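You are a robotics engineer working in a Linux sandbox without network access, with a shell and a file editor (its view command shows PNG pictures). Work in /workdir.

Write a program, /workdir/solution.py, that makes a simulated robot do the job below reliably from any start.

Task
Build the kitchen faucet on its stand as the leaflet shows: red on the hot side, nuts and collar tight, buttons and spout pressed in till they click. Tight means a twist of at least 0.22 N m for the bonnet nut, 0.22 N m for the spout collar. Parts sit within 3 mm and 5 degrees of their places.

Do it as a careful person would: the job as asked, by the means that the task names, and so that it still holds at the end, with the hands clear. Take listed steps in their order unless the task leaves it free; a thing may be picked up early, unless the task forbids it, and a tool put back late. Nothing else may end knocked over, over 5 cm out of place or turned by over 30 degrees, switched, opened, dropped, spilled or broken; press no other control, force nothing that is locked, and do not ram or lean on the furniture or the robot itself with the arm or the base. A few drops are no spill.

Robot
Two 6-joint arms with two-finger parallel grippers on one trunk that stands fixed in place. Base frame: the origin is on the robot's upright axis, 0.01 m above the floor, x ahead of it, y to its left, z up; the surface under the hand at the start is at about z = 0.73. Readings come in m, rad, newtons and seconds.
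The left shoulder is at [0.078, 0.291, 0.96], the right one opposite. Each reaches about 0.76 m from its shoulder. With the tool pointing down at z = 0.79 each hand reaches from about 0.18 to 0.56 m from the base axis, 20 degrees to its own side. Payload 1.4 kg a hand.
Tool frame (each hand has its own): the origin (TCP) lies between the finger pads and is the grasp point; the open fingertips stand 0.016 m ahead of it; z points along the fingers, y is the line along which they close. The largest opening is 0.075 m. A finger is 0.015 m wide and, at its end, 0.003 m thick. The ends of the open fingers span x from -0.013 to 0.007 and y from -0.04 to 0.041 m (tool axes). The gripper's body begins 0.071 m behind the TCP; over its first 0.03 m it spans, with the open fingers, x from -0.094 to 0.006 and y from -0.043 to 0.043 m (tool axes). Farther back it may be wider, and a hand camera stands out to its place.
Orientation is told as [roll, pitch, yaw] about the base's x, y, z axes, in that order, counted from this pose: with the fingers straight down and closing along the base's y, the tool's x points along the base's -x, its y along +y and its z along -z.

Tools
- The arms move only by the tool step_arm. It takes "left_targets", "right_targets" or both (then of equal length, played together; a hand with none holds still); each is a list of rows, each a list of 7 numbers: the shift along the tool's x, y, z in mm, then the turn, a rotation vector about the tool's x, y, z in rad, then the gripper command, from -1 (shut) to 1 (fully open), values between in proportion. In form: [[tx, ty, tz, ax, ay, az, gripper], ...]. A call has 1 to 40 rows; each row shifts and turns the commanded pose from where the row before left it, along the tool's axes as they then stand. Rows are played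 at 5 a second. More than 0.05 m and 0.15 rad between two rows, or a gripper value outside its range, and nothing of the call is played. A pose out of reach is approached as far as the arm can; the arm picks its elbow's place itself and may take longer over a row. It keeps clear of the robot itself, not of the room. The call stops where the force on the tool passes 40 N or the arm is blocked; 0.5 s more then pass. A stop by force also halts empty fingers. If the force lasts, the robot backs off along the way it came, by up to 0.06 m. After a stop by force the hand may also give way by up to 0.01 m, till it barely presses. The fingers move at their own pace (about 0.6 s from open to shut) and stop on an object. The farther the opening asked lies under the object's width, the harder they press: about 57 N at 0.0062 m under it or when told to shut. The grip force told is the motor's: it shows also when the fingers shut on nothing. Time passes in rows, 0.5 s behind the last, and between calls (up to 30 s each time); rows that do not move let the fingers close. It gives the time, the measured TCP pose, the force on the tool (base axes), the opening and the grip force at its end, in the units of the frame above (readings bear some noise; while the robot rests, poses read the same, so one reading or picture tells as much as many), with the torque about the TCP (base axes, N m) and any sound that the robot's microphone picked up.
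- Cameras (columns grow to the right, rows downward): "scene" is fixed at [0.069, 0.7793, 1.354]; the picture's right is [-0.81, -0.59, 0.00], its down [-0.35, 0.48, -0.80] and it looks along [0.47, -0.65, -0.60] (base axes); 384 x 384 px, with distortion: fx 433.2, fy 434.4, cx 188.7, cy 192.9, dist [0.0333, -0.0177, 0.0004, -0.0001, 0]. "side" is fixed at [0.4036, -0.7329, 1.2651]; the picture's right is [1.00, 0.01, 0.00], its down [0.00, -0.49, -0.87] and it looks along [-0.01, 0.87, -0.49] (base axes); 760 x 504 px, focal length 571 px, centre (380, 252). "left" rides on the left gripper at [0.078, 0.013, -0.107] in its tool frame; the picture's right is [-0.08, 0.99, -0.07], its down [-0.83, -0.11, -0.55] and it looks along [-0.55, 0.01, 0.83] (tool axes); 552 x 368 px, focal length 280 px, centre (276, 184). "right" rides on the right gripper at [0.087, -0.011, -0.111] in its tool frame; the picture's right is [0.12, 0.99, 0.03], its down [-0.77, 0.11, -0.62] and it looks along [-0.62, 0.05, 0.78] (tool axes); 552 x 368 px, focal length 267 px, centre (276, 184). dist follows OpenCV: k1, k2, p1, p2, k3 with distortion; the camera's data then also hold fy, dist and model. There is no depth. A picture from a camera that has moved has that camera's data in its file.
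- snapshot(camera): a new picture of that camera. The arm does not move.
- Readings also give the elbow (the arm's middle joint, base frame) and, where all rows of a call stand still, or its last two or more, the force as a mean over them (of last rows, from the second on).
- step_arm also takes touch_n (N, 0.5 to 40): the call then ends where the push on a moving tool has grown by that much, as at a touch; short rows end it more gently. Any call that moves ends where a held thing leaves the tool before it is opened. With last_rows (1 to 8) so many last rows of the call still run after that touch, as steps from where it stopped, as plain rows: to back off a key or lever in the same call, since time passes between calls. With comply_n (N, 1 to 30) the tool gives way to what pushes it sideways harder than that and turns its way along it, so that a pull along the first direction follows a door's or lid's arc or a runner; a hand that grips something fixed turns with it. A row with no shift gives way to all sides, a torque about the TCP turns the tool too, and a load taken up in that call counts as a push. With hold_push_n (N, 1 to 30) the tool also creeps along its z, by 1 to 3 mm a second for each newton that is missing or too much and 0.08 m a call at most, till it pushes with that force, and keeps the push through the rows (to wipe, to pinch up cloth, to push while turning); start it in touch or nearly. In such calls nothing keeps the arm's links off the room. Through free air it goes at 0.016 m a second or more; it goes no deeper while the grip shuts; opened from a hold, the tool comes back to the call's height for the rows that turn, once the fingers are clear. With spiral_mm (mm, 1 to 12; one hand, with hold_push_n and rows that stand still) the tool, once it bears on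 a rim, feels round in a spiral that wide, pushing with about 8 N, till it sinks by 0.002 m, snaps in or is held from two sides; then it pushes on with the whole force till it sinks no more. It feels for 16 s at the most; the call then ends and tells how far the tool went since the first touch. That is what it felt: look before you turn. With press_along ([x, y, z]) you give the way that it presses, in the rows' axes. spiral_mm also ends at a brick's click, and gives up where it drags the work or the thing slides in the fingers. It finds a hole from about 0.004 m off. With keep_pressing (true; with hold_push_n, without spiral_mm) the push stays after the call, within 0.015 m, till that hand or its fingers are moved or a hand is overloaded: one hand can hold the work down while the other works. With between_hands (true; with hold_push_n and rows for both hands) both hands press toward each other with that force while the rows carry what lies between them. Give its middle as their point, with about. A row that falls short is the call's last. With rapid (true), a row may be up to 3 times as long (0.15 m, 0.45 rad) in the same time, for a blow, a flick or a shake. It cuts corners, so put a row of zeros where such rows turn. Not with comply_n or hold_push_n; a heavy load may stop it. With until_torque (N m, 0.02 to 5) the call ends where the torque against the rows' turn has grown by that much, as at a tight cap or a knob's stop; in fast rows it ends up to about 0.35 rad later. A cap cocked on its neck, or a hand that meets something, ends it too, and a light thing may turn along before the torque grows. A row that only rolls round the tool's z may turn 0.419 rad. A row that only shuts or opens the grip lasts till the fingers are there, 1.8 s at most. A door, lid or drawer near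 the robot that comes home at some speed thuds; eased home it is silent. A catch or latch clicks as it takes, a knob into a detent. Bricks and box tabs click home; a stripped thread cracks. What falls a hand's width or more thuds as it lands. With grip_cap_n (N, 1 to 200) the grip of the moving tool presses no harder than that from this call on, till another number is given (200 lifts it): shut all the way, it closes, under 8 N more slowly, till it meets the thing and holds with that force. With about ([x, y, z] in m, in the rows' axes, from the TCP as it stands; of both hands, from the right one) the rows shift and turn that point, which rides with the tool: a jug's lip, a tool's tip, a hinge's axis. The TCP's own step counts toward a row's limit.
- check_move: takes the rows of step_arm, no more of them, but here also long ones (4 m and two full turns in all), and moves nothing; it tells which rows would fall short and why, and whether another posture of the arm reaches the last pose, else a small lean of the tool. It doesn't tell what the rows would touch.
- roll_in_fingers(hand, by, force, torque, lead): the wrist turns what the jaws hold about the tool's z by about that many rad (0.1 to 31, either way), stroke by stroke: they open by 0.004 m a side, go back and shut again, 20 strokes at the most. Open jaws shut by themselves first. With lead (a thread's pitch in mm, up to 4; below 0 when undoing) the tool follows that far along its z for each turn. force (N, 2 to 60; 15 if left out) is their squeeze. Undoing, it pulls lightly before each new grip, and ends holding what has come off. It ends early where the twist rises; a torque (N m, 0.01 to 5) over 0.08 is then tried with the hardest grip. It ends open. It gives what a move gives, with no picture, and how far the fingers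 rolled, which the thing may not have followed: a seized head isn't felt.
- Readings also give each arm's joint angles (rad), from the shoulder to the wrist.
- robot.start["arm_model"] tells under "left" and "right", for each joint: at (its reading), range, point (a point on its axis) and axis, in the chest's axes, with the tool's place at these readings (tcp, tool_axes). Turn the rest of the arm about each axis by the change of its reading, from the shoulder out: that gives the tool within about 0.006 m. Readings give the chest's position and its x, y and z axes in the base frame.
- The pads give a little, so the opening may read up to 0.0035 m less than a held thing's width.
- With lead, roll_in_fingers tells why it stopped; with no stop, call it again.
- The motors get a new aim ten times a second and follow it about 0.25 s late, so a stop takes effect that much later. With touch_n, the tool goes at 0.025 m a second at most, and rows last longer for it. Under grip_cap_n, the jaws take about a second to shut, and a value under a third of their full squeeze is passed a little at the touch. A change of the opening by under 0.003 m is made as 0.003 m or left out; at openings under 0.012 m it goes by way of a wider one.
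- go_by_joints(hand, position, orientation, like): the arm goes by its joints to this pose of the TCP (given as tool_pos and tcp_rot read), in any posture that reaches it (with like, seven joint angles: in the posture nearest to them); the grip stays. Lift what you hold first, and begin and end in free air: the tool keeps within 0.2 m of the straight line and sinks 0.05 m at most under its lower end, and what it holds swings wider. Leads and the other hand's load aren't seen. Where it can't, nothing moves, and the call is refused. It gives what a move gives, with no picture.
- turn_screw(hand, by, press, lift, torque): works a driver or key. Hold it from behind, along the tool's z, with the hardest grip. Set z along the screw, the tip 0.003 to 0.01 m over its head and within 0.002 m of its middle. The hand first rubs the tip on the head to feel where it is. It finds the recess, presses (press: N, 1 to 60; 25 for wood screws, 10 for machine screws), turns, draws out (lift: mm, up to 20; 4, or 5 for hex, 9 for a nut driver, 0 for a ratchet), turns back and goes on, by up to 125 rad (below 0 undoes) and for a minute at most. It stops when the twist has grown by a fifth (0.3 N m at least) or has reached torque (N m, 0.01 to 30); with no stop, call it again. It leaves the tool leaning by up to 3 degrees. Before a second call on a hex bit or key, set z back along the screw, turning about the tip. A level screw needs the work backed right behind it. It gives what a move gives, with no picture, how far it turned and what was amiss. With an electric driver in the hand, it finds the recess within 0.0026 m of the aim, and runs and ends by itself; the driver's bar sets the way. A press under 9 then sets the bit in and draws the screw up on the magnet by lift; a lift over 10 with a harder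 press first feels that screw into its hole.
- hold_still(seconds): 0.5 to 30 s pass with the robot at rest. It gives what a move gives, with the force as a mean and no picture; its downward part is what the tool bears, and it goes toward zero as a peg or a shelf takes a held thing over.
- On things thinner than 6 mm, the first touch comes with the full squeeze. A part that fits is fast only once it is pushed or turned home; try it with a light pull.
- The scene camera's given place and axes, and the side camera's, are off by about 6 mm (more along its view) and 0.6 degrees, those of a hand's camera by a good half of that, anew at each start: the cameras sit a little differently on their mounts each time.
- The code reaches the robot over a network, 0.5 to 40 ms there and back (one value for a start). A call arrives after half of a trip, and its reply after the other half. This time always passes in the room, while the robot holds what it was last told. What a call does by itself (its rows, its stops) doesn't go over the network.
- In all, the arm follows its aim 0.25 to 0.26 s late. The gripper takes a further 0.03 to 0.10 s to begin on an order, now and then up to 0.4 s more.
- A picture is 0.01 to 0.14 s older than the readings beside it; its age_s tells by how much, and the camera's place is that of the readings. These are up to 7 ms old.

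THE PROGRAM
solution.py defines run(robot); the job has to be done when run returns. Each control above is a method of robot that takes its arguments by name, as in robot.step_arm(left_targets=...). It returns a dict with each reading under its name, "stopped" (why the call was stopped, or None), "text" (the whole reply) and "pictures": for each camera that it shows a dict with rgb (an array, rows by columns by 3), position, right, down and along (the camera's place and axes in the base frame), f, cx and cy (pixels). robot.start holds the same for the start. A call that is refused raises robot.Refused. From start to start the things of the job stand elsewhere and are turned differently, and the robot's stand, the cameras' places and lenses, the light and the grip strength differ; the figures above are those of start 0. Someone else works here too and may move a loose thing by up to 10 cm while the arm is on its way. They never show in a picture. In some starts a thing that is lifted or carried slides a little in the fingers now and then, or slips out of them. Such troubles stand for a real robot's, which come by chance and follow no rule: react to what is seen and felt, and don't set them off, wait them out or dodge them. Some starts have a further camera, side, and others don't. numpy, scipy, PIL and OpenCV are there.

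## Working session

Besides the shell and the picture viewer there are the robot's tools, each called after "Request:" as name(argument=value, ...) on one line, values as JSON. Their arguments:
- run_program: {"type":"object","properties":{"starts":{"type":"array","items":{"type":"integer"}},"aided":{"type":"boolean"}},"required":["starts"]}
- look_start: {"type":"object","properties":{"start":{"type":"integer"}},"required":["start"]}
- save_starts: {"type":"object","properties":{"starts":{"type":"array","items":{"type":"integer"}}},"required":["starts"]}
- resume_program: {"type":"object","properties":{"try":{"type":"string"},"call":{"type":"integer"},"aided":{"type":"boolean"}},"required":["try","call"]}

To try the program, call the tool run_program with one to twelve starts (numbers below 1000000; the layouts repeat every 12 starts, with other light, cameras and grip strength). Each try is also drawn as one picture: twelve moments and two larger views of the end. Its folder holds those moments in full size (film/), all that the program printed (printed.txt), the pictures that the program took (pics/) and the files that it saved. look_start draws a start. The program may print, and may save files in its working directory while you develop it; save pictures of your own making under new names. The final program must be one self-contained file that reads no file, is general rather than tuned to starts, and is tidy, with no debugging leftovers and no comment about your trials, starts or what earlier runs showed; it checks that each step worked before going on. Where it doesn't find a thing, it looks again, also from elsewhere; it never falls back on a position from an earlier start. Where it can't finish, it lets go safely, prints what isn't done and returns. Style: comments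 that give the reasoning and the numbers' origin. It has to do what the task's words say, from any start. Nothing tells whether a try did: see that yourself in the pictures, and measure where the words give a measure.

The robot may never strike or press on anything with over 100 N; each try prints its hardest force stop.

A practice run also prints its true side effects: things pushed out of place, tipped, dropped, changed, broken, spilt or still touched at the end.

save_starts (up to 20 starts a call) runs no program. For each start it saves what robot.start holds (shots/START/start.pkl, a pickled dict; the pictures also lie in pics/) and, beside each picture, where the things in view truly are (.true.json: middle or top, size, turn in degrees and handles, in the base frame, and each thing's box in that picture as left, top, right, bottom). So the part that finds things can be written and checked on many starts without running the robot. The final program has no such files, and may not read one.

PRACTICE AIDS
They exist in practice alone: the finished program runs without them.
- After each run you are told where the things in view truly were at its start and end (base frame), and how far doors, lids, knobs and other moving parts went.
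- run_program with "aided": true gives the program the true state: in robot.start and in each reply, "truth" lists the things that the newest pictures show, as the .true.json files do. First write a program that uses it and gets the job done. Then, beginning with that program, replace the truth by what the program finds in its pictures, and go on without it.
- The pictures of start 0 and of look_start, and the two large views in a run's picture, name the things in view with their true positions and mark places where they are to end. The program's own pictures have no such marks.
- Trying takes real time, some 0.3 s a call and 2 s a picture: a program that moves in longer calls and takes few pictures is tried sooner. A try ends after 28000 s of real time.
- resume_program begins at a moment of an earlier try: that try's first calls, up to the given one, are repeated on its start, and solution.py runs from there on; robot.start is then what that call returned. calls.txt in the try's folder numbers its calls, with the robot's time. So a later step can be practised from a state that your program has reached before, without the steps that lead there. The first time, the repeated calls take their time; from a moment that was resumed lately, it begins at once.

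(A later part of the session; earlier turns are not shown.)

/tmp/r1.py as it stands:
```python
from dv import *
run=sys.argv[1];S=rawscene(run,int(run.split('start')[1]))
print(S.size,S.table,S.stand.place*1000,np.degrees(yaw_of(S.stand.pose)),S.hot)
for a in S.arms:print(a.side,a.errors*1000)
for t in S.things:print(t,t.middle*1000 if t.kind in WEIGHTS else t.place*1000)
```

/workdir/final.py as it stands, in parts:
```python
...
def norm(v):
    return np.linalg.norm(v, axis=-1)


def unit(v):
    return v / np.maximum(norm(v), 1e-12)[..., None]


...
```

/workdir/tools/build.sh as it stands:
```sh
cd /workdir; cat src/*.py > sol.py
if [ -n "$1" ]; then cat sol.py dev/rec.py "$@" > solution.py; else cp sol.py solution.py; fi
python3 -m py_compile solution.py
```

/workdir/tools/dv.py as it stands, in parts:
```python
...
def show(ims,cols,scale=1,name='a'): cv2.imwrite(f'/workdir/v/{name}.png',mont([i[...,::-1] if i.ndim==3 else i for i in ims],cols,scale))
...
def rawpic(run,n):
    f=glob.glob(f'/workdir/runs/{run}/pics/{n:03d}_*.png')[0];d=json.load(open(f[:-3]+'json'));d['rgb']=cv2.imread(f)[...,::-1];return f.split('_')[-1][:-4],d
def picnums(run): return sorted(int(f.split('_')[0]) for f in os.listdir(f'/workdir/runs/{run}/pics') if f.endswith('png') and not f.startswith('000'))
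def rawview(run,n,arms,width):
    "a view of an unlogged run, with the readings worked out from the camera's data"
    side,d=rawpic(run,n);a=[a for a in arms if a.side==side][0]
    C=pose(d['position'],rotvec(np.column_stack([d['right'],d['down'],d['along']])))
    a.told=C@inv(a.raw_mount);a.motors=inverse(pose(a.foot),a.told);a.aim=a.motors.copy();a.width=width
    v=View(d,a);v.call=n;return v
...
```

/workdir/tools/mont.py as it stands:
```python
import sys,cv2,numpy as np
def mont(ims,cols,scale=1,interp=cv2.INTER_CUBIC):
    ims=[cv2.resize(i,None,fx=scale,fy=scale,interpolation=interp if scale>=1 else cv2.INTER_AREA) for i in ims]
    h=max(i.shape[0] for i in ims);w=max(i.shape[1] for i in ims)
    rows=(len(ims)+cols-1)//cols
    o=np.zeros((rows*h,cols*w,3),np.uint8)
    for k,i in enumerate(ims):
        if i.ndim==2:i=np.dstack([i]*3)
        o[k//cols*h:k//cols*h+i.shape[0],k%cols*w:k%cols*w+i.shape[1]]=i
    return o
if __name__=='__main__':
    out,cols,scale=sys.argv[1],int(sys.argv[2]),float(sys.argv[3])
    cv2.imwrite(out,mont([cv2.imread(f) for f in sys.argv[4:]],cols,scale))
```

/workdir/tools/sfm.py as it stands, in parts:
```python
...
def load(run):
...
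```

Request:
run_program(starts=[146,147,148,150,156])

```text
start 146: the program ran to its end; ended at 2090 s after 1057 calls; force stops 0; side effects: none; picture: runs/059_start146/film.png
truly, at the start (base frame, m): deck plate middle [0.565, 0.183, 0.757], turned -97.0 degrees; hot cartridge middle [0.387, 0.553, 0.768], turned 133.0 degrees; trim bell middle [0.497, -0.162, 0.755], turned -3.0 degrees; faucet lever middle [0.333, 0.168, 0.747], turned -34.0 degrees; cold cartridge middle [0.475, 0.51, 0.768], turned -83.0 degrees; trim bell middle [0.464, -0.018, 0.755], turned -14.0 degrees; faucet lever middle [0.723, -0.144, 0.747], turned -44.0 degrees; bonnet nut middle [0.227, 0.193, 0.748], turned 27.0 degrees; hot button middle [0.5, 0.36, 0.745], turned 147.0 degrees; bonnet nut middle [0.405, 0.403, 0.748], turned -30.0 degrees; cold button middle [0.581, 0.462, 0.745], turned -129.0 degrees; spout collar middle [0.304, 0.454, 0.752], turned 69.0 degrees; gooseneck spout middle [0.594, -0.168, 0.826], turned -175.0 degrees
truly, at the end (base frame, m): deck plate middle [0.446, 0.188, 0.785], turned 95.0 degrees; hot cartridge middle [0.438, 0.284, 0.814], turned 95.0 degrees; trim bell middle [0.455, 0.093, 0.806], turned 37.0 degrees; faucet lever middle [0.436, 0.308, 0.83], turned 95.0 degrees; cold cartridge middle [0.455, 0.093, 0.814], turned -85.0 degrees; trim bell middle [0.438, 0.284, 0.806], turned 17.0 degrees; faucet lever middle [0.457, 0.069, 0.83], turned -85.0 degrees; hot button middle [0.438, 0.284, 0.843], turned 47.0 degrees; bonnet nut middle [0.438, 0.284, 0.804], turned -146.0 degrees; cold button middle [0.455, 0.093, 0.843], turned 115.0 degrees; spout collar middle [0.447, 0.189, 0.803], turned -66.0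 degrees; gooseneck spout middle [0.396, 0.184, 0.874], turned -85.0 degrees
Trying again, since stopped in row 6 (left hand): the held thing left the tool; the commanded pose is now the measured one.
Trying again, since stopped in row 6 (left hand): the held thing left the tool; the commanded pose is now the measured one.
The nut is tight at 0.43 N m.
The nut is tight at 0.68 N m.
The collar is tight at 0.56 N m.
Trying again, since the red button is not where it was.
Trying again, since the hand does not get to the red button.
Heard: snap.
Heard: snap.
Heard: snap.
The faucet is built.

start 147: the program ran to its end; ended at 2054 s after 1044 calls; force stops 0; side effects: none; picture: runs/059_start147/film.png
truly, at the start (base frame, m): deck plate middle [0.531, 0.289, 0.752], turned -90.0 degrees; hot cartridge middle [0.607, 0.372, 0.765], turned 170.0 degrees; trim bell middle [0.672, 0.034, 0.751], turned 127.0 degrees; faucet lever middle [0.314, 0.079, 0.742], turned -91.0 degrees; cold cartridge middle [0.431, 0.639, 0.765], turned 96.0 degrees; trim bell middle [0.441, -0.047, 0.751], turned 40.0 degrees; faucet lever middle [0.415, 0.039, 0.742], turned 138.0 degrees; bonnet nut middle [0.343, 0.565, 0.743], turned 118.0 degrees; hot button middle [0.369, 0.495, 0.74], turned -111.0 degrees; bonnet nut middle [0.286, 0.497, 0.743], turned 91.0 degrees; cold button middle [0.461, 0.381, 0.74], turned 54.0 degrees; spout collar middle [0.513, 0.659, 0.747], turned -130.0 degrees; gooseneck spout middle [0.581, -0.045, 0.826], turned -170.0 degrees
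truly, at the end (base frame, m): deck plate middle [0.403, 0.293, 0.782], turned 100.0 degrees; hot cartridge middle [0.386, 0.394, 0.813], turned 98.0 degrees; trim bell middle [0.386, 0.395, 0.805], turned -179.0 degrees; faucet lever middle [0.383, 0.419, 0.83], turned 98.0 degrees; cold cartridge middle [0.422, 0.194, 0.813], turned -80.0 degrees; trim bell middle [0.422, 0.195, 0.805], turned -129.0 degrees; faucet lever middle [0.426, 0.169, 0.83], turned -80.0 degrees; bonnet nut middle [0.387, 0.394, 0.802], turned 42.0 degrees; hot button middle [0.386, 0.394, 0.844], turned -160.0 degrees; bonnet nut middle [0.422, 0.194, 0.802], turned -19.0 degrees; cold button middle [0.422, 0.194, 0.844], turned 77.0 degrees; spout collar middle [0.404, 0.294, 0.801], turned 169.0 degrees; gooseneck spout middle [0.351, 0.285, 0.877], turned -80.0 degrees
The nut is tight at 0.61 N m.
The nut is tight at 0.59 N m.
The collar is tight at 0.71 N m.
Heard: snap.
Heard: snap.
Heard: snap.
The faucet is built.

start 148: the program ran to its end; ended at 1804 s after 938 calls; force stops 0; side effects: none; picture: runs/059_start148/film.png
truly, at the start (base frame, m): deck plate middle [0.623, 0.098, 0.75], turned -107.0 degrees; hot cartridge middle [0.253, 0.221, 0.762], turned 6.0 degrees; trim bell middle [0.364, 0.14, 0.748], turned -31.0 degrees; faucet lever middle [0.294, 0.017, 0.74], turned 177.0 degrees; cold cartridge middle [0.562, 0.261, 0.762], turned 89.0 degrees; trim bell middle [0.444, 0.501, 0.748], turned -165.0 degrees; faucet lever middle [0.498, -0.174, 0.74], turned -60.0 degrees; bonnet nut middle [0.621, 0.46, 0.741], turned -140.0 degrees; hot button middle [0.37, 0.202, 0.738], turned -95.0 degrees; bonnet nut middle [0.447, 0.35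, 0.741], turned -83.0 degrees; cold button middle [0.48, 0.312, 0.738], turned -136.0 degrees; spout collar middle [0.431, -0.314, 0.745], turned -71.0 degrees; gooseneck spout middle [0.56, -0.291, 0.822], turned 173.0 degrees
truly, at the end (base frame, m): deck plate middle [0.487, 0.087, 0.779], turned -97.0 degrees; hot cartridge middle [0.5, 0.185, 0.809], turned 81.0 degrees; trim bell middle [0.478, -0.013, 0.801], turned -46.0 degrees; faucet lever middle [0.503, 0.209, 0.826], turned 81.0 degrees; cold cartridge middle [0.477, -0.013, 0.809], turned 84.0 degrees; trim bell middle [0.499, 0.185, 0.801], turned 134.0 degrees; faucet lever middle [0.474, -0.038, 0.826], turned -96.0 degrees; bonnet nut middle [0.5, 0.185, 0.799], turned 109.0 degrees; hot button middle [0.5, 0.185, 0.84], turned -116.0 degrees; bonnet nut middle [0.477, -0.013, 0.799], turned 134.0 degrees; cold button middle [0.477, -0.013, 0.84], turned 144.0 degrees; spout collar middle [0.489, 0.086, 0.798], turned -147.0 degrees; gooseneck spout middle [0.436, 0.092, 0.872], turned -97.0 degrees
Trying again, since the nut is not where it was.
The nut is tight at 0.48 N m.
The nut is tight at 0.47 N m.
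The collar is tight at 0.93 N m.
Heard: snap.
Heard: snap.
Heard: snap.
The faucet is built.

start 150: the program ran to its end; ended at 2334 s after 1146 calls; force stops 1, the hardest at 40 N; side effects: none; picture: runs/059_start150/film.png
truly, at the start (base frame, m): deck plate middle [0.603, 0.185, 0.75], turned -83.0 degrees; hot cartridge middle [0.498, 0.54, 0.761], turned -74.0 degrees; trim bell middle [0.593, -0.006, 0.748], turned -61.0 degrees; faucet lever middle [0.527, -0.088, 0.74], turned 110.0 degrees; cold cartridge middle [0.353, 0.611, 0.761], turned 47.0 degrees; trim bell middle [0.409, 0.004, 0.748], turned 49.0 degrees; faucet lever middle [0.447, -0.288, 0.74], turned -91.0 degrees; bonnet nut middle [0.506, 0.349, 0.741], turned 167.0 degrees; hot button middle [0.554, 0.126, 0.738], turned 56.0 degrees; bonnet nut middle [0.355, 0.338, 0.741], turned 152.0 degrees; cold button middle [0.277, 0.36, 0.738], turned -150.0 degrees; spout collar middle [0.627, 0.562, 0.745], turned -63.0 degrees; gooseneck spout middle [0.573, -0.187, 0.818], turned 176.0 degrees
truly, at the end (base frame, m): deck plate middle [0.482, 0.188, 0.778], turned -94.0 degrees; hot cartridge middle [0.49, 0.283, 0.806], turned -96.0 degrees; trim bell middle [0.476, 0.094, 0.799], turned -34.0 degrees; faucet lever middle [0.492, 0.307, 0.822], turned 84.0 degrees; cold cartridge middle [0.477, 0.093, 0.806], turned -94.0 degrees; trim bell middle [0.489, 0.282, 0.799], turned 115.0 degrees; faucet lever middle [0.475, 0.069, 0.822], turned -94.0 degrees; hot button middle [0.49, 0.283, 0.835], turned 78.0 degrees; bonnet nut middle [0.477, 0.093, 0.796], turned -113.0 degrees; cold button middle [0.477, 0.093, 0.835], turned 53.0 degrees; spout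 collar middle [0.484, 0.188, 0.795], turned 13.0 degrees; gooseneck spout middle [0.433, 0.192, 0.866], turned -95.0 degrees
Trying again, since stopped in row 1 (left hand): the force on the tool passed its limit at 40 N (the readings are from after the stop); the commanded pose is now the measured one.
The nut is tight at 0.65 N m.
The nut is tight at 0.55 N m.
The collar is tight at 0.58 N m.
Trying again, since the lever is not where it was.
Trying again, since the red button is not where it was.
Trying again, since the red button has slipped.
Heard: snap.
Heard: snap.
Heard: snap.
The faucet is built.

start 156: the program ran to its end; ended at 1935 s after 947 calls; force stops 0; side effects: none; picture: runs/059_start156/film.png
truly, at the start (base frame, m): deck plate middle [0.59, 0.141, 0.748], turned -79.0 degrees; hot cartridge middle [0.317, 0.412, 0.761], turned 73.0 degrees; trim bell middle [0.548, -0.077, 0.747], turned -118.0 degrees; faucet lever middle [0.342, 0.079, 0.738], turned 149.0 degrees; cold cartridge middle [0.525, 0.473, 0.761], turned -48.0 degrees; trim bell middle [0.397, -0.263, 0.747], turned 13.0 degrees; faucet lever middle [0.37, -0.053, 0.738], turned 108.0 degrees; bonnet nut middle [0.229, 0.372, 0.739], turned -168.0 degrees; hot button middle [0.532, 0.294, 0.736], turned -15.0 degrees; bonnet nut middle [0.386, 0.131, 0.739], turned -21.0 degrees; cold button middle [0.486, 0.432, 0.736], turned -110.0 degrees; spout collar middle [0.408, 0.361, 0.743], turned -81.0 degrees; gooseneck spout middle [0.637, -0.205, 0.821], turned -173.0 degrees
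truly, at the end (base frame, m): deck plate middle [0.475, 0.143, 0.778], turned -83.0 degrees; hot cartridge middle [0.463, 0.243, 0.808], turned 97.0 degrees; trim bell middle [0.462, 0.243, 0.8], turned -62.0 degrees; faucet lever middle [0.46, 0.268, 0.826], turned 97.0 degrees; cold cartridge middle [0.489, 0.042, 0.808], turned -83.0 degrees; trim bell middle [0.488, 0.041, 0.8], turned 36.0 degrees; faucet lever middle [0.492, 0.017, 0.825], turned -83.0 degrees; bonnet nut middle [0.463, 0.243, 0.798], turned 68.0 degrees; hot button middle [0.463, 0.243, 0.84], turned -67.0 degrees; bonnet nut middle [0.489, 0.042, 0.798], turned -74.0 degrees; cold button middle [0.489, 0.042, 0.84], turned 153.0 degrees; spout collar middle [0.476, 0.142, 0.797], turned -147.0 degrees; gooseneck spout middle [0.423, 0.136, 0.873], turned -83.0 degrees
The nut is tight at 0.50 N m.
The nut is tight at 0.78 N m.
The collar is tight at 0.96 N m.
Heard: snap.
Heard: snap.
Heard: snap.
The faucet is built.
```

```bash
cd /workdir; cat > /tmp/r9.py <<'E'
from dv import *
ims=[]
for run,c in(('059_start146',(.446,.188,.79)),('059_start150',(.482,.188,.785))):
    N=[]
    for n in picnums(run)[30:]:
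        f=glob.glob(f'runs/{run}/pics/{n:03d}_*.json')[0];d=json.load(open(f));e=np.array(d['position'])-c
        if .2<norm(e)<.4 and unit(-e)@d['along']>.7 and e[2]/norm(e)<.75:N.append(n)
    N=[n for n in N if 430<n<900]
    for n in N[::1+len(N)//7][:6]:
        im=np.ascontiguousarray(rawpic(run,n)[1]['rgb'][::-1,::-1]);cv2.putText(im,f'{run} {n}',(5,360),0,.6,(255,0,0),2);ims.append(im)
show(ims,4,.8)
E
./py /tmp/r9.py
```

```text
(no output)
```

View /workdir/v/a.png

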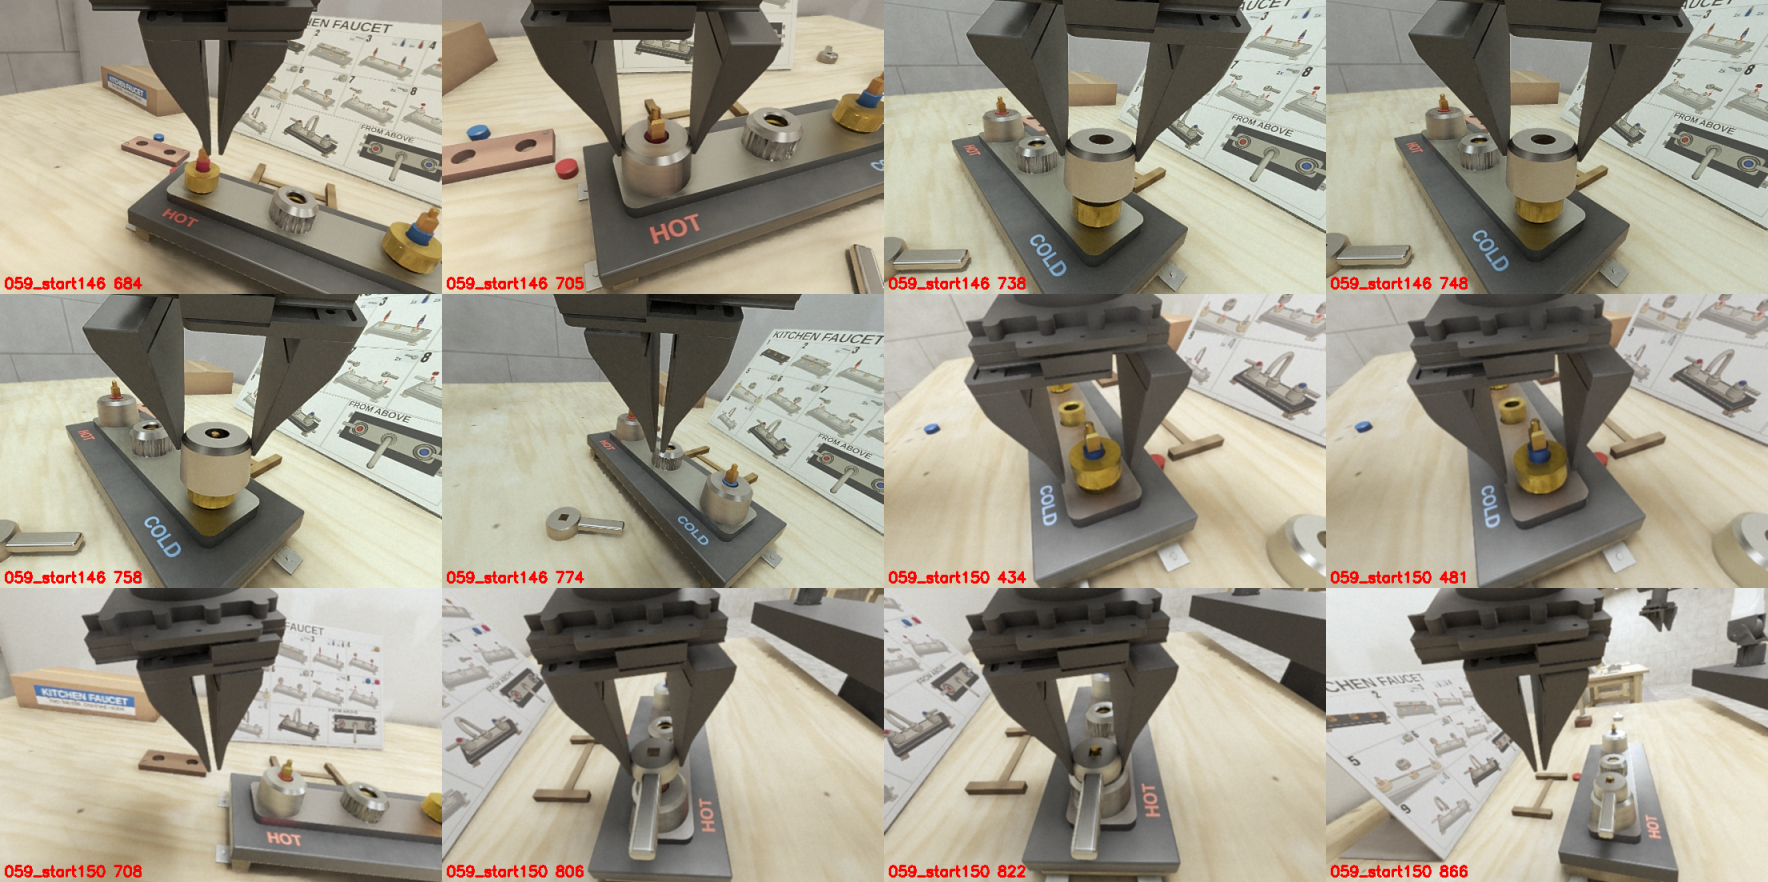

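View /workdir/runs/059_start150/film.png

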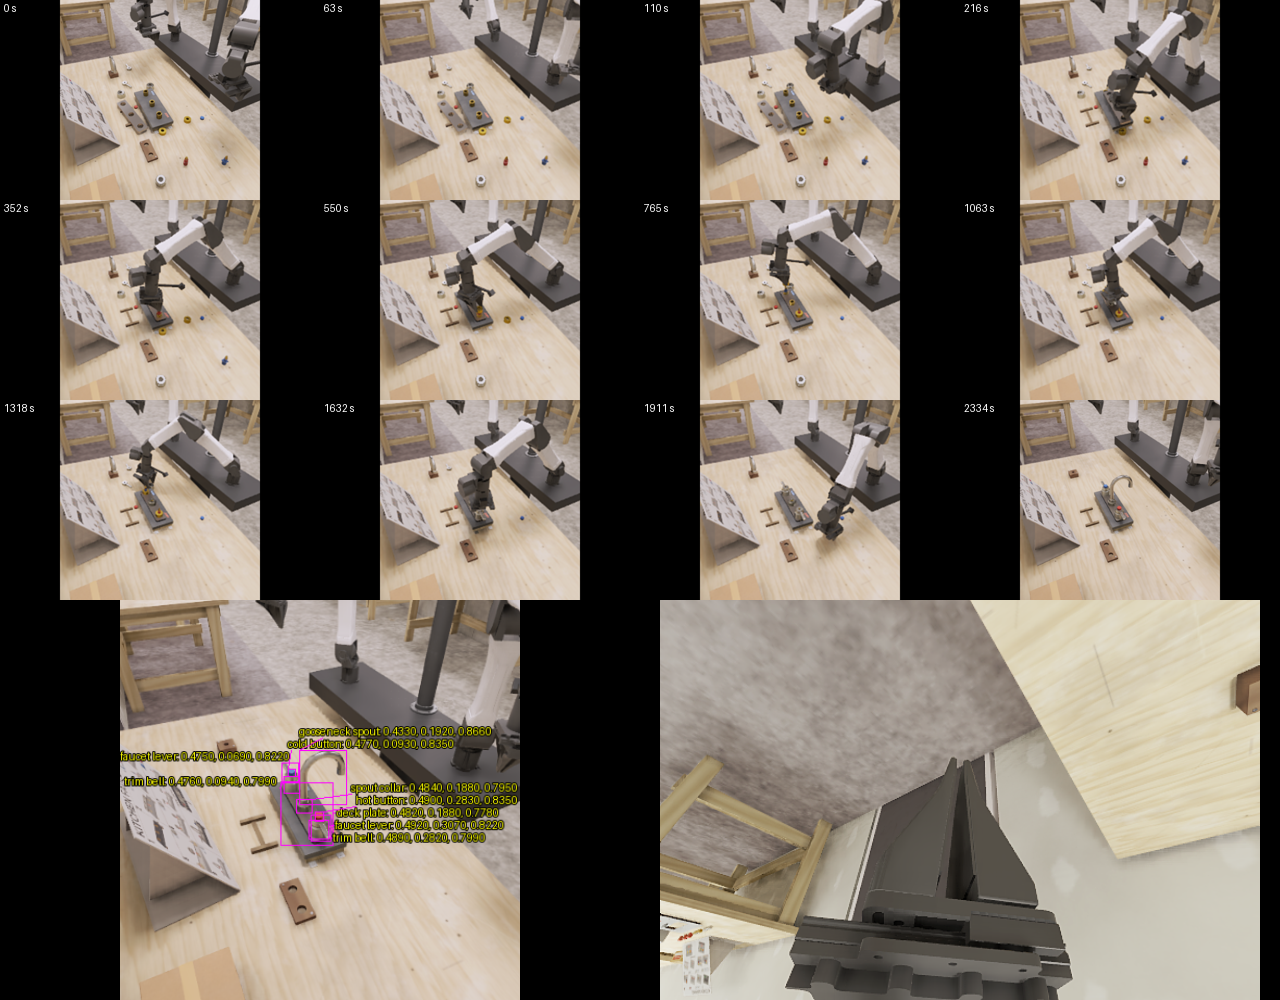

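Request:
run_program(starts=[149,151,152,154,157])

```text
start 149: the program ran to its end; ended at 4739 s after 1598 calls; force stops 0; side effects: none; picture: runs/060_start149/film.png
truly, at the start (base frame, m): deck plate middle [0.585, 0.202, 0.748], turned -88.0 degrees; hot cartridge middle [0.334, 0.574, 0.76], turned -163.0 degrees; trim bell middle [0.348, 0.175, 0.746], turned 37.0 degrees; faucet lever middle [0.428, -0.22, 0.738], turned -53.0 degrees; cold cartridge middle [0.398, 0.418, 0.76], turned 41.0 degrees; trim bell middle [0.206, 0.402, 0.746], turned 113.0 degrees; faucet lever middle [0.62, 0.006, 0.738], turned -154.0 degrees; bonnet nut middle [0.267, 0.275, 0.739], turned 157.0 degrees; hot button middle [0.301, 0.469, 0.736], turned 69.0 degrees; bonnet nut middle [0.569, 0.621, 0.739], turned -117.0 degrees; cold button middle [0.574, 0.392, 0.736], turned 157.0 degrees; spout collar middle [0.374, -0.045, 0.743], turned 125.0 degrees; gooseneck spout middle [0.614, -0.142, 0.819], turned -172.0 degrees
truly, at the end (base frame, m): deck plate middle [0.447, 0.203, 0.777], turned -82.0 degrees; hot cartridge middle [0.434, 0.303, 0.807], turned 97.0 degrees; trim bell middle [0.348, 0.175, 0.746], turned 37.0 degrees; faucet lever middle [0.428, -0.22, 0.738], turned -53.0 degrees; cold cartridge middle [0.463, 0.106, 0.807], turned -83.0 degrees; trim bell middle [0.206, 0.402, 0.746], turned 113.0 degrees; faucet lever middle [0.62, 0.006, 0.738], turned -154.0 degrees; bonnet nut middle [0.267, 0.275, 0.739], turned 157.0 degrees; hot button middle [0.301, 0.469, 0.736], turned 69.0 degrees; bonnet nut middle [0.434, 0.303, 0.796], turned -14.0 degrees; cold button middle [0.574, 0.392, 0.736], turned 157.0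 degrees; spout collar middle [0.374, -0.045, 0.743], turned 125.0 degrees; gooseneck spout middle [0.614, -0.142, 0.819], turned -172.0 degrees
Trying again, since the nut is not to be found.
The nut is tight at 0.60 N m.
Trying again, since the nut is not to be found.
Trying again, since the nut is not to be found.
Trying again, since the nut is not to be found.
Trying again, since the nut is not where it was.
Trying again, since the nut is not to be found.
Trying again, since the nut is not to be found.
Trying again, since the nut is not to be found.
Stopped, since the nut is not to be found. Not fitted: nut, collar, bell, bell, lever, lever, red button, blue button, spout.

start 151: the program ran to its end; ended at 1962 s after 1005 calls; force stops 0; side effects: none; picture: runs/060_start151/film.png
truly, at the start (base frame, m): deck plate middle [0.642, 0.163, 0.748], turned -106.0 degrees; hot cartridge middle [0.305, 0.312, 0.761], turned 32.0 degrees; trim bell middle [0.403, -0.267, 0.747], turned -63.0 degrees; faucet lever middle [0.484, -0.065, 0.738], turned -160.0 degrees; cold cartridge middle [0.417, 0.324, 0.761], turned -42.0 degrees; trim bell middle [0.713, -0.056, 0.747], turned -67.0 degrees; faucet lever middle [0.427, 0.136, 0.738], turned -99.0 degrees; bonnet nut middle [0.507, 0.425, 0.739], turned 148.0 degrees; hot button middle [0.536, 0.507, 0.736], turned 69.0 degrees; bonnet nut middle [0.408, 0.391, 0.739], turned -39.0 degrees; cold button middle [0.677, 0.365, 0.736], turned 146.0 degrees; spout collar middle [0.362, 0.2, 0.743], turned 5.0 degrees; gooseneck spout middle [0.603, -0.183, 0.821], turned 176.0 degrees
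truly, at the end (base frame, m): deck plate middle [0.514, 0.189, 0.778], turned -94.0 degrees; hot cartridge middle [0.522, 0.29, 0.809], turned 85.0 degrees; trim bell middle [0.507, 0.089, 0.801], turned 9.0 degrees; faucet lever middle [0.506, 0.063, 0.826], turned -94.0 degrees; cold cartridge middle [0.508, 0.089, 0.809], turned -96.0 degrees; trim bell middle [0.522, 0.29, 0.801], turned -12.0 degrees; faucet lever middle [0.524, 0.316, 0.826], turned 85.0 degrees; bonnet nut middle [0.522, 0.29, 0.798], turned -57.0 degrees; hot button middle [0.522, 0.29, 0.84], turned 140.0 degrees; bonnet nut middle [0.508, 0.089, 0.798], turned 104.0 degrees; cold button middle [0.508, 0.089, 0.84], turned 98.0 degrees; spout collar middle [0.515, 0.19, 0.797], turned -174.0 degrees; gooseneck spout middle [0.462, 0.193, 0.873], turned -93.0 degrees
The nut is tight at 0.75 N m.
The nut is tight at 0.66 N m.
The collar is tight at 0.66 N m.
Heard: snap.
Heard: snap.
Heard: snap.
The faucet is built.

start 152: the program ran to its end; ended at 2013 s after 966 calls; force stops 0; side effects: none; picture: runs/060_start152/film.png
truly, at the start (base frame, m): deck plate middle [0.418, 0.55, 0.762], turned -60.0 degrees; hot cartridge middle [0.098, 0.682, 0.774], turned -141.0 degrees; trim bell middle [0.497, 0.3, 0.76], turned 97.0 degrees; faucet lever middle [0.556, 0.408, 0.752], turned 160.0 degrees; cold cartridge middle [0.155, 0.626, 0.774], turned -124.0 degrees; trim bell middle [0.757, 0.3, 0.76], turned 14.0 degrees; faucet lever middle [0.305, 0.164, 0.752], turned 13.0 degrees; bonnet nut middle [0.311, 0.699, 0.753], turned -118.0 degrees; hot button middle [0.188, 0.464, 0.75], turned 114.0 degrees; cold button middle [0.229, 0.833, 0.75],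 turned 116.0 degrees; spout collar middle [0.024, 0.731, 0.757], turned -98.0 degrees; gooseneck spout middle [0.651, 0.297, 0.832], turned -136.0 degrees
truly, at the end (base frame, m): deck plate middle [0.313, 0.477, 0.79], turned 135.0 degrees; hot cartridge middle [0.244, 0.548, 0.82], turned 133.0 degrees; trim bell middle [0.244, 0.548, 0.812], turned 178.0 degrees; faucet lever middle [0.398, 0.391, 0.836], turned -45.0 degrees; cold cartridge middle [0.381, 0.409, 0.82], turned 133.0 degrees; trim bell middle [0.38, 0.408, 0.812], turned 24.0 degrees; faucet lever middle [0.227, 0.566, 0.836], turned 133.0 degrees; bonnet nut middle [0.381, 0.409, 0.81], turned -16.0 degrees; hot button middle [0.244, 0.548, 0.85], turned 97.0 degrees; cold button middle [0.381, 0.409, 0.85], turned -7.0 degrees; spout collar middle [0.312, 0.478, 0.809], turned -54.0 degrees; gooseneck spout middle [0.275, 0.443, 0.882], turned -47.0 degrees
The nut is tight at 0.73 N m.
The nut is tight at 0.54 N m.
Trying again, since the collar is not where it was.
The collar is tight at 0.76 N m.
Trying again, since the hand does not get to the red button.
Heard: snap.
Heard: snap.
Heard: snap.
The faucet is built.

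start 154: the program ran to its end; ended at 2212 s after 1098 calls; force stops 0; side effects: none; picture: runs/060_start154/film.png
truly, at the start (base frame, m): deck plate middle [0.626, 0.062, 0.75], turned -87.0 degrees; hot cartridge middle [0.388, 0.062, 0.761], turned 49.0 degrees; trim bell middle [0.466, -0.175, 0.748], turned -134.0 degrees; faucet lever middle [0.337, -0.09, 0.74], turned 119.0 degrees; cold cartridge middle [0.613, 0.445, 0.761], turned 157.0 degrees; trim bell middle [0.568, -0.417, 0.748], turned 80.0 degrees; faucet lever middle [0.322, -0.231, 0.74], turned -171.0 degrees; bonnet nut middle [0.521, 0.344, 0.741], turned -127.0 degrees; hot button middle [0.574, 0.145, 0.737], turned 8.0 degrees; bonnet nut middle [0.714, 0.395, 0.741], turned -109.0 degrees; cold button middle [0.364, 0.206, 0.737], turned 79.0 degrees; spout collar middle [0.508, 0.492, 0.744], turned -73.0 degrees; gooseneck spout middle [0.518, -0.299, 0.819], turned 167.0 degrees
truly, at the end (base frame, m): deck plate middle [0.489, 0.086, 0.778], turned -103.0 degrees; hot cartridge middle [0.511, 0.179, 0.807], turned 78.0 degrees; trim bell middle [0.511, 0.18, 0.799], turned -104.0 degrees; faucet lever middle [0.516, 0.203, 0.823], turned 78.0 degrees; cold cartridge middle [0.467, -0.009, 0.807], turned 75.0 degrees; trim bell middle [0.467, -0.01, 0.799], turned 112.0 degrees; faucet lever middle [0.461, -0.033, 0.823], turned -105.0 degrees; bonnet nut middle [0.467, -0.01, 0.797], turned 103.0 degrees; hot button middle [0.511, 0.179, 0.837], turned 71.0 degrees; bonnet nut middle [0.511, 0.179, 0.797], turned 73.0 degrees; cold button middle [0.467, -0.009, 0.837], turned 22.0 degrees; spout collar middle [0.489, 0.085, 0.796], turned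 122.0 degrees; gooseneck spout middle [0.439, 0.096, 0.868], turned -103.0 degrees
The nut is tight at 0.82 N m.
The nut is tight at 0.62 N m.
The collar is tight at 0.87 N m.
Trying again, since the bell is not where it was.
Trying again, since the red button is not where it was.
Trying again, since the red button is not where it was.
Heard: snap.
Heard: snap.
Heard: snap.
The faucet is built.

start 157: the program ran to its end; ended at 2141 s after 1060 calls; force stops 0; side effects: none; picture: runs/060_start157/film.png
truly, at the start (base frame, m): deck plate middle [0.61, 0.042, 0.752], turned -86.0 degrees; hot cartridge middle [0.429, 0.201, 0.765], turned -2.0 degrees; trim bell middle [0.409, 0.427, 0.751], turned 92.0 degrees; faucet lever middle [0.658, -0.171, 0.742], turned -84.0 degrees; cold cartridge middle [0.384, 0.284, 0.765], turned -174.0 degrees; trim bell middle [0.438, -0.297, 0.751], turned 77.0 degrees; faucet lever middle [0.35, 0.061, 0.742], turned 110.0 degrees; bonnet nut middle [0.697, 0.403, 0.743], turned 101.0 degrees; hot button middle [0.474, 0.266, 0.74], turned 54.0 degrees; bonnet nut middle [0.5, 0.319, 0.743], turned 116.0 degrees; cold button middle [0.447, 0.291, 0.74], turned -150.0 degrees; spout collar middle [0.39, -0.174, 0.747], turned -42.0 degrees; gooseneck spout middle [0.571, -0.304, 0.825], turned 175.0 degrees
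truly, at the end (base frame, m): deck plate middle [0.487, 0.071, 0.782], turned -95.0 degrees; hot cartridge middle [0.497, 0.171, 0.813], turned -97.0 degrees; trim bell middle [0.496, 0.171, 0.805], turned 69.0 degrees; faucet lever middle [0.477, -0.057, 0.83], turned -96.0 degrees; cold cartridge middle [0.479, -0.031, 0.813], turned 83.0 degrees; trim bell middle [0.479, -0.032, 0.805], turned 105.0 degrees; faucet lever middle [0.5, 0.197, 0.83], turned 83.0 degrees; bonnet nut middle [0.497, 0.171, 0.802], turned 63.0 degrees; hot button middle [0.497, 0.171, 0.844], turned 170.0 degrees; bonnet nut middle [0.48, -0.031, 0.802], turned 48.0 degrees; cold button middle [0.479, -0.031, 0.844], turned 130.0 degrees; spout collar middle [0.488, 0.07, 0.801], turned -24.0 degrees; gooseneck spout middle [0.435, 0.075, 0.877], turned -95.0 degrees
The nut is tight at 0.91 N m.
Trying again, since the nut is not where it was.
The nut is tight at 0.49 N m.
The collar is tight at 0.74 N m.
Trying again, since the right arm does not reach that far.
Heard: snap.
Heard: snap.
Heard: snap.
The faucet is built.
```

```bash
cd /workdir; cp solution.py /tmp/keep_solution.py; tools/build.sh; cp /tmp/keep_solution.py solution.py; cat > /tmp/r10.py <<'E'
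from dv import *
run='060_start149';c=np.array([.267,.275,.739]);N=[];ims=[]
for n in picnums(run):
    f=glob.glob(f'runs/{run}/pics/{n:03d}_*.json')[0];d=json.load(open(f));e=c-d['position'];z=e@d['along']
    if z>.05 and norm(e)<.4:
        u=np.array([e@d['right'],e@d['down']])/z*d['f']+[276,184]
        if 20<u[0]<530 and 20<u[1]<250:N.append((n,u,z))
print(len(N),[n for n,_,_ in N])
for n,u,z in N[:8]+N[8::max(1,len(N)//16)][:16]:
    side,d=rawpic(run,n);im=cv2.getRectSubPix(np.ascontiguousarray(d['rgb']),(110,110),tuple(u));im=cv2.resize(im[::-1,::-1],(275,275),interpolation=2);cv2.putText(im,f'{side} {n}',(5,20),0,.6,(255,0,0),2);ims.append(im)
show(ims,6)
E
./py /tmp/r10.py
```

```text
63 [87, 91, 94, 176, 180, 183, 317, 324, 349, 352, 355, 394, 435, 438, 441, 469, 557, 561, 565, 568, 701, 747, 754, 774, 809, 842, 870, 876, 886, 906, 957, 986, 992, 1003, 1013, 1041, 1054, 1057, 1100, 1103, 1200, 1210, 1230, 1233, 1236, 1333, 1344, 1369, 1372, 1375, 1378, 1404, 1514, 1517, 1520, 1524, 1597, 1608, 1626, 1629, 1632, 1659, 1668]
```

View /workdir/v/a.png

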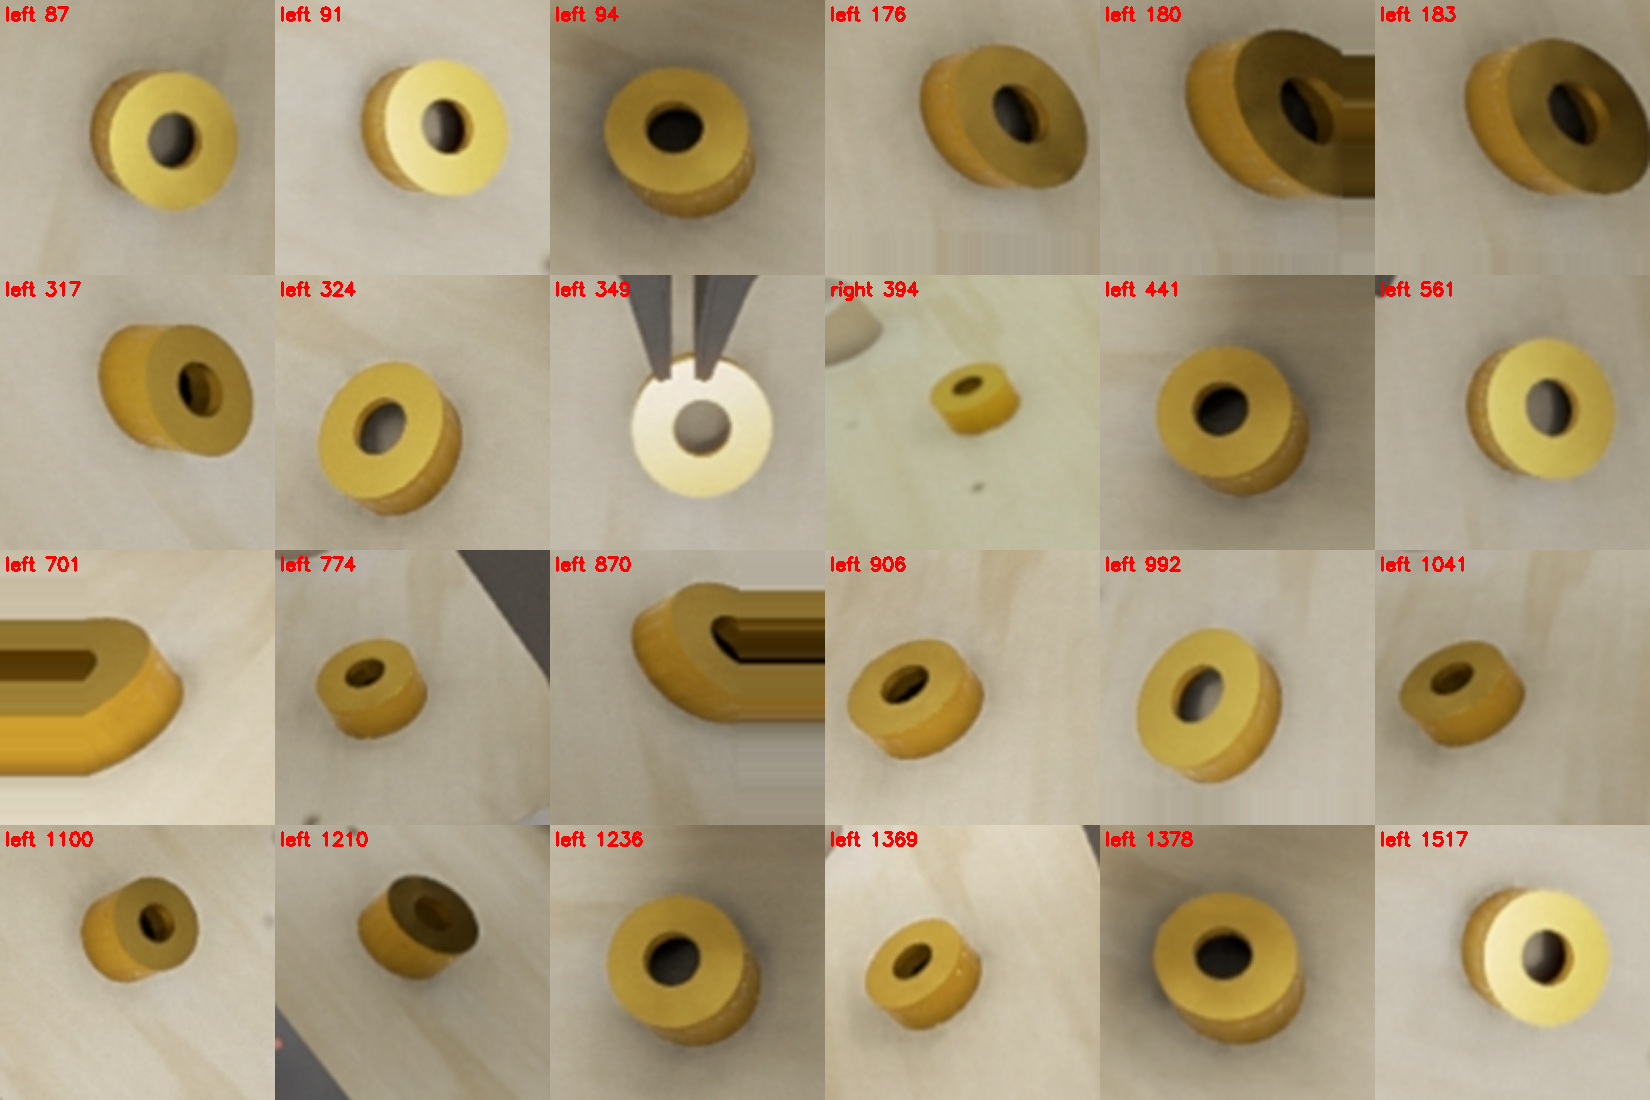

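Request:
save_starts(starts=[149])

```text
shots/149: start.pkl, pics/000_scene.true.json, pics/000_right.true.json, pics/000_left.true.json, pics/000_side.true.json
```

```bash
cd /workdir; timeout 200 ./py /tmp/r1.py 060_start149 | cut -c1-160
```

```text
  stand [np.float64(0.42), np.float64(0.53), np.float64(0.53), np.float64(0.35), np.float64(0.4), np.float64(0.4)] 0.6190137835113366
  tried 
  found nut 1.43 [573.4 626.5 739.8]
  found strip 1.41 [529.9 454.8 740.8]
  found plate 1.30 [591.4 205.5 752.7]
  found red button 1.46 [304.8 472.7 737.8]
  found bell 1.75 [353.1 178.4 736.5]
  found blue button 1.30 [580.4 396.6 739.1]
  found spout 1.63 [ 629.8 -190.5  741.4]
  found collar 1.27 [380.4 -43.7 736.8]
  found lever 1.27 [650.9  19.7 740.6]
  found lever 1.15 [273.  275.  737.4]
  found red cartridge 1.36 [337.1 577.9 737.5]
  found blue cartridge 1.33 [402.1 422.3 739.1]
  tried 
labels -1 1 [array([19., 23., 27.], dtype=float32), array([24., 14., 11.], dtype=float32), array([3., 2., 2.], dtype=float32), array([3., 3., 2.], dtype=float32
0.9712418907190301 0.7349786366424214 [450.1 206.4 735. ] 8.27112100381816 1
left [ -1.8   9.8  -4.3 -15.9  21.7 -36.3  -1.3 -11.6  -4.   -2.9   1.1]
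right [ -0.1  -9.1 -22.4  35.8   6.5  35.5  -4.1   9.8   4.8   3.1  -1.1]
stand [450.1 206.4 735. ]
nut [569.7 623.2 743.7]
strip [529.9 454.8 735. ]
plate [587.3 203.6 752.5]
red button [301.8 470.3 739.8]
bell [349.9 176.9 752.5]
blue button [575.6 393.8 739.8]
spout [ 624.8 -156.8  837. ]
collar [376.3 -43.7 746.6]
lever [634.6  14.2 742.7]
lever [258.1 272.4 742.7]
red cartridge [334.1 575.3 754.4]
blue cartridge [399.4 419.6 754.4]
rest [450.1 206.4 735. ]
block [ 629.8 -190.5  735. ]
```

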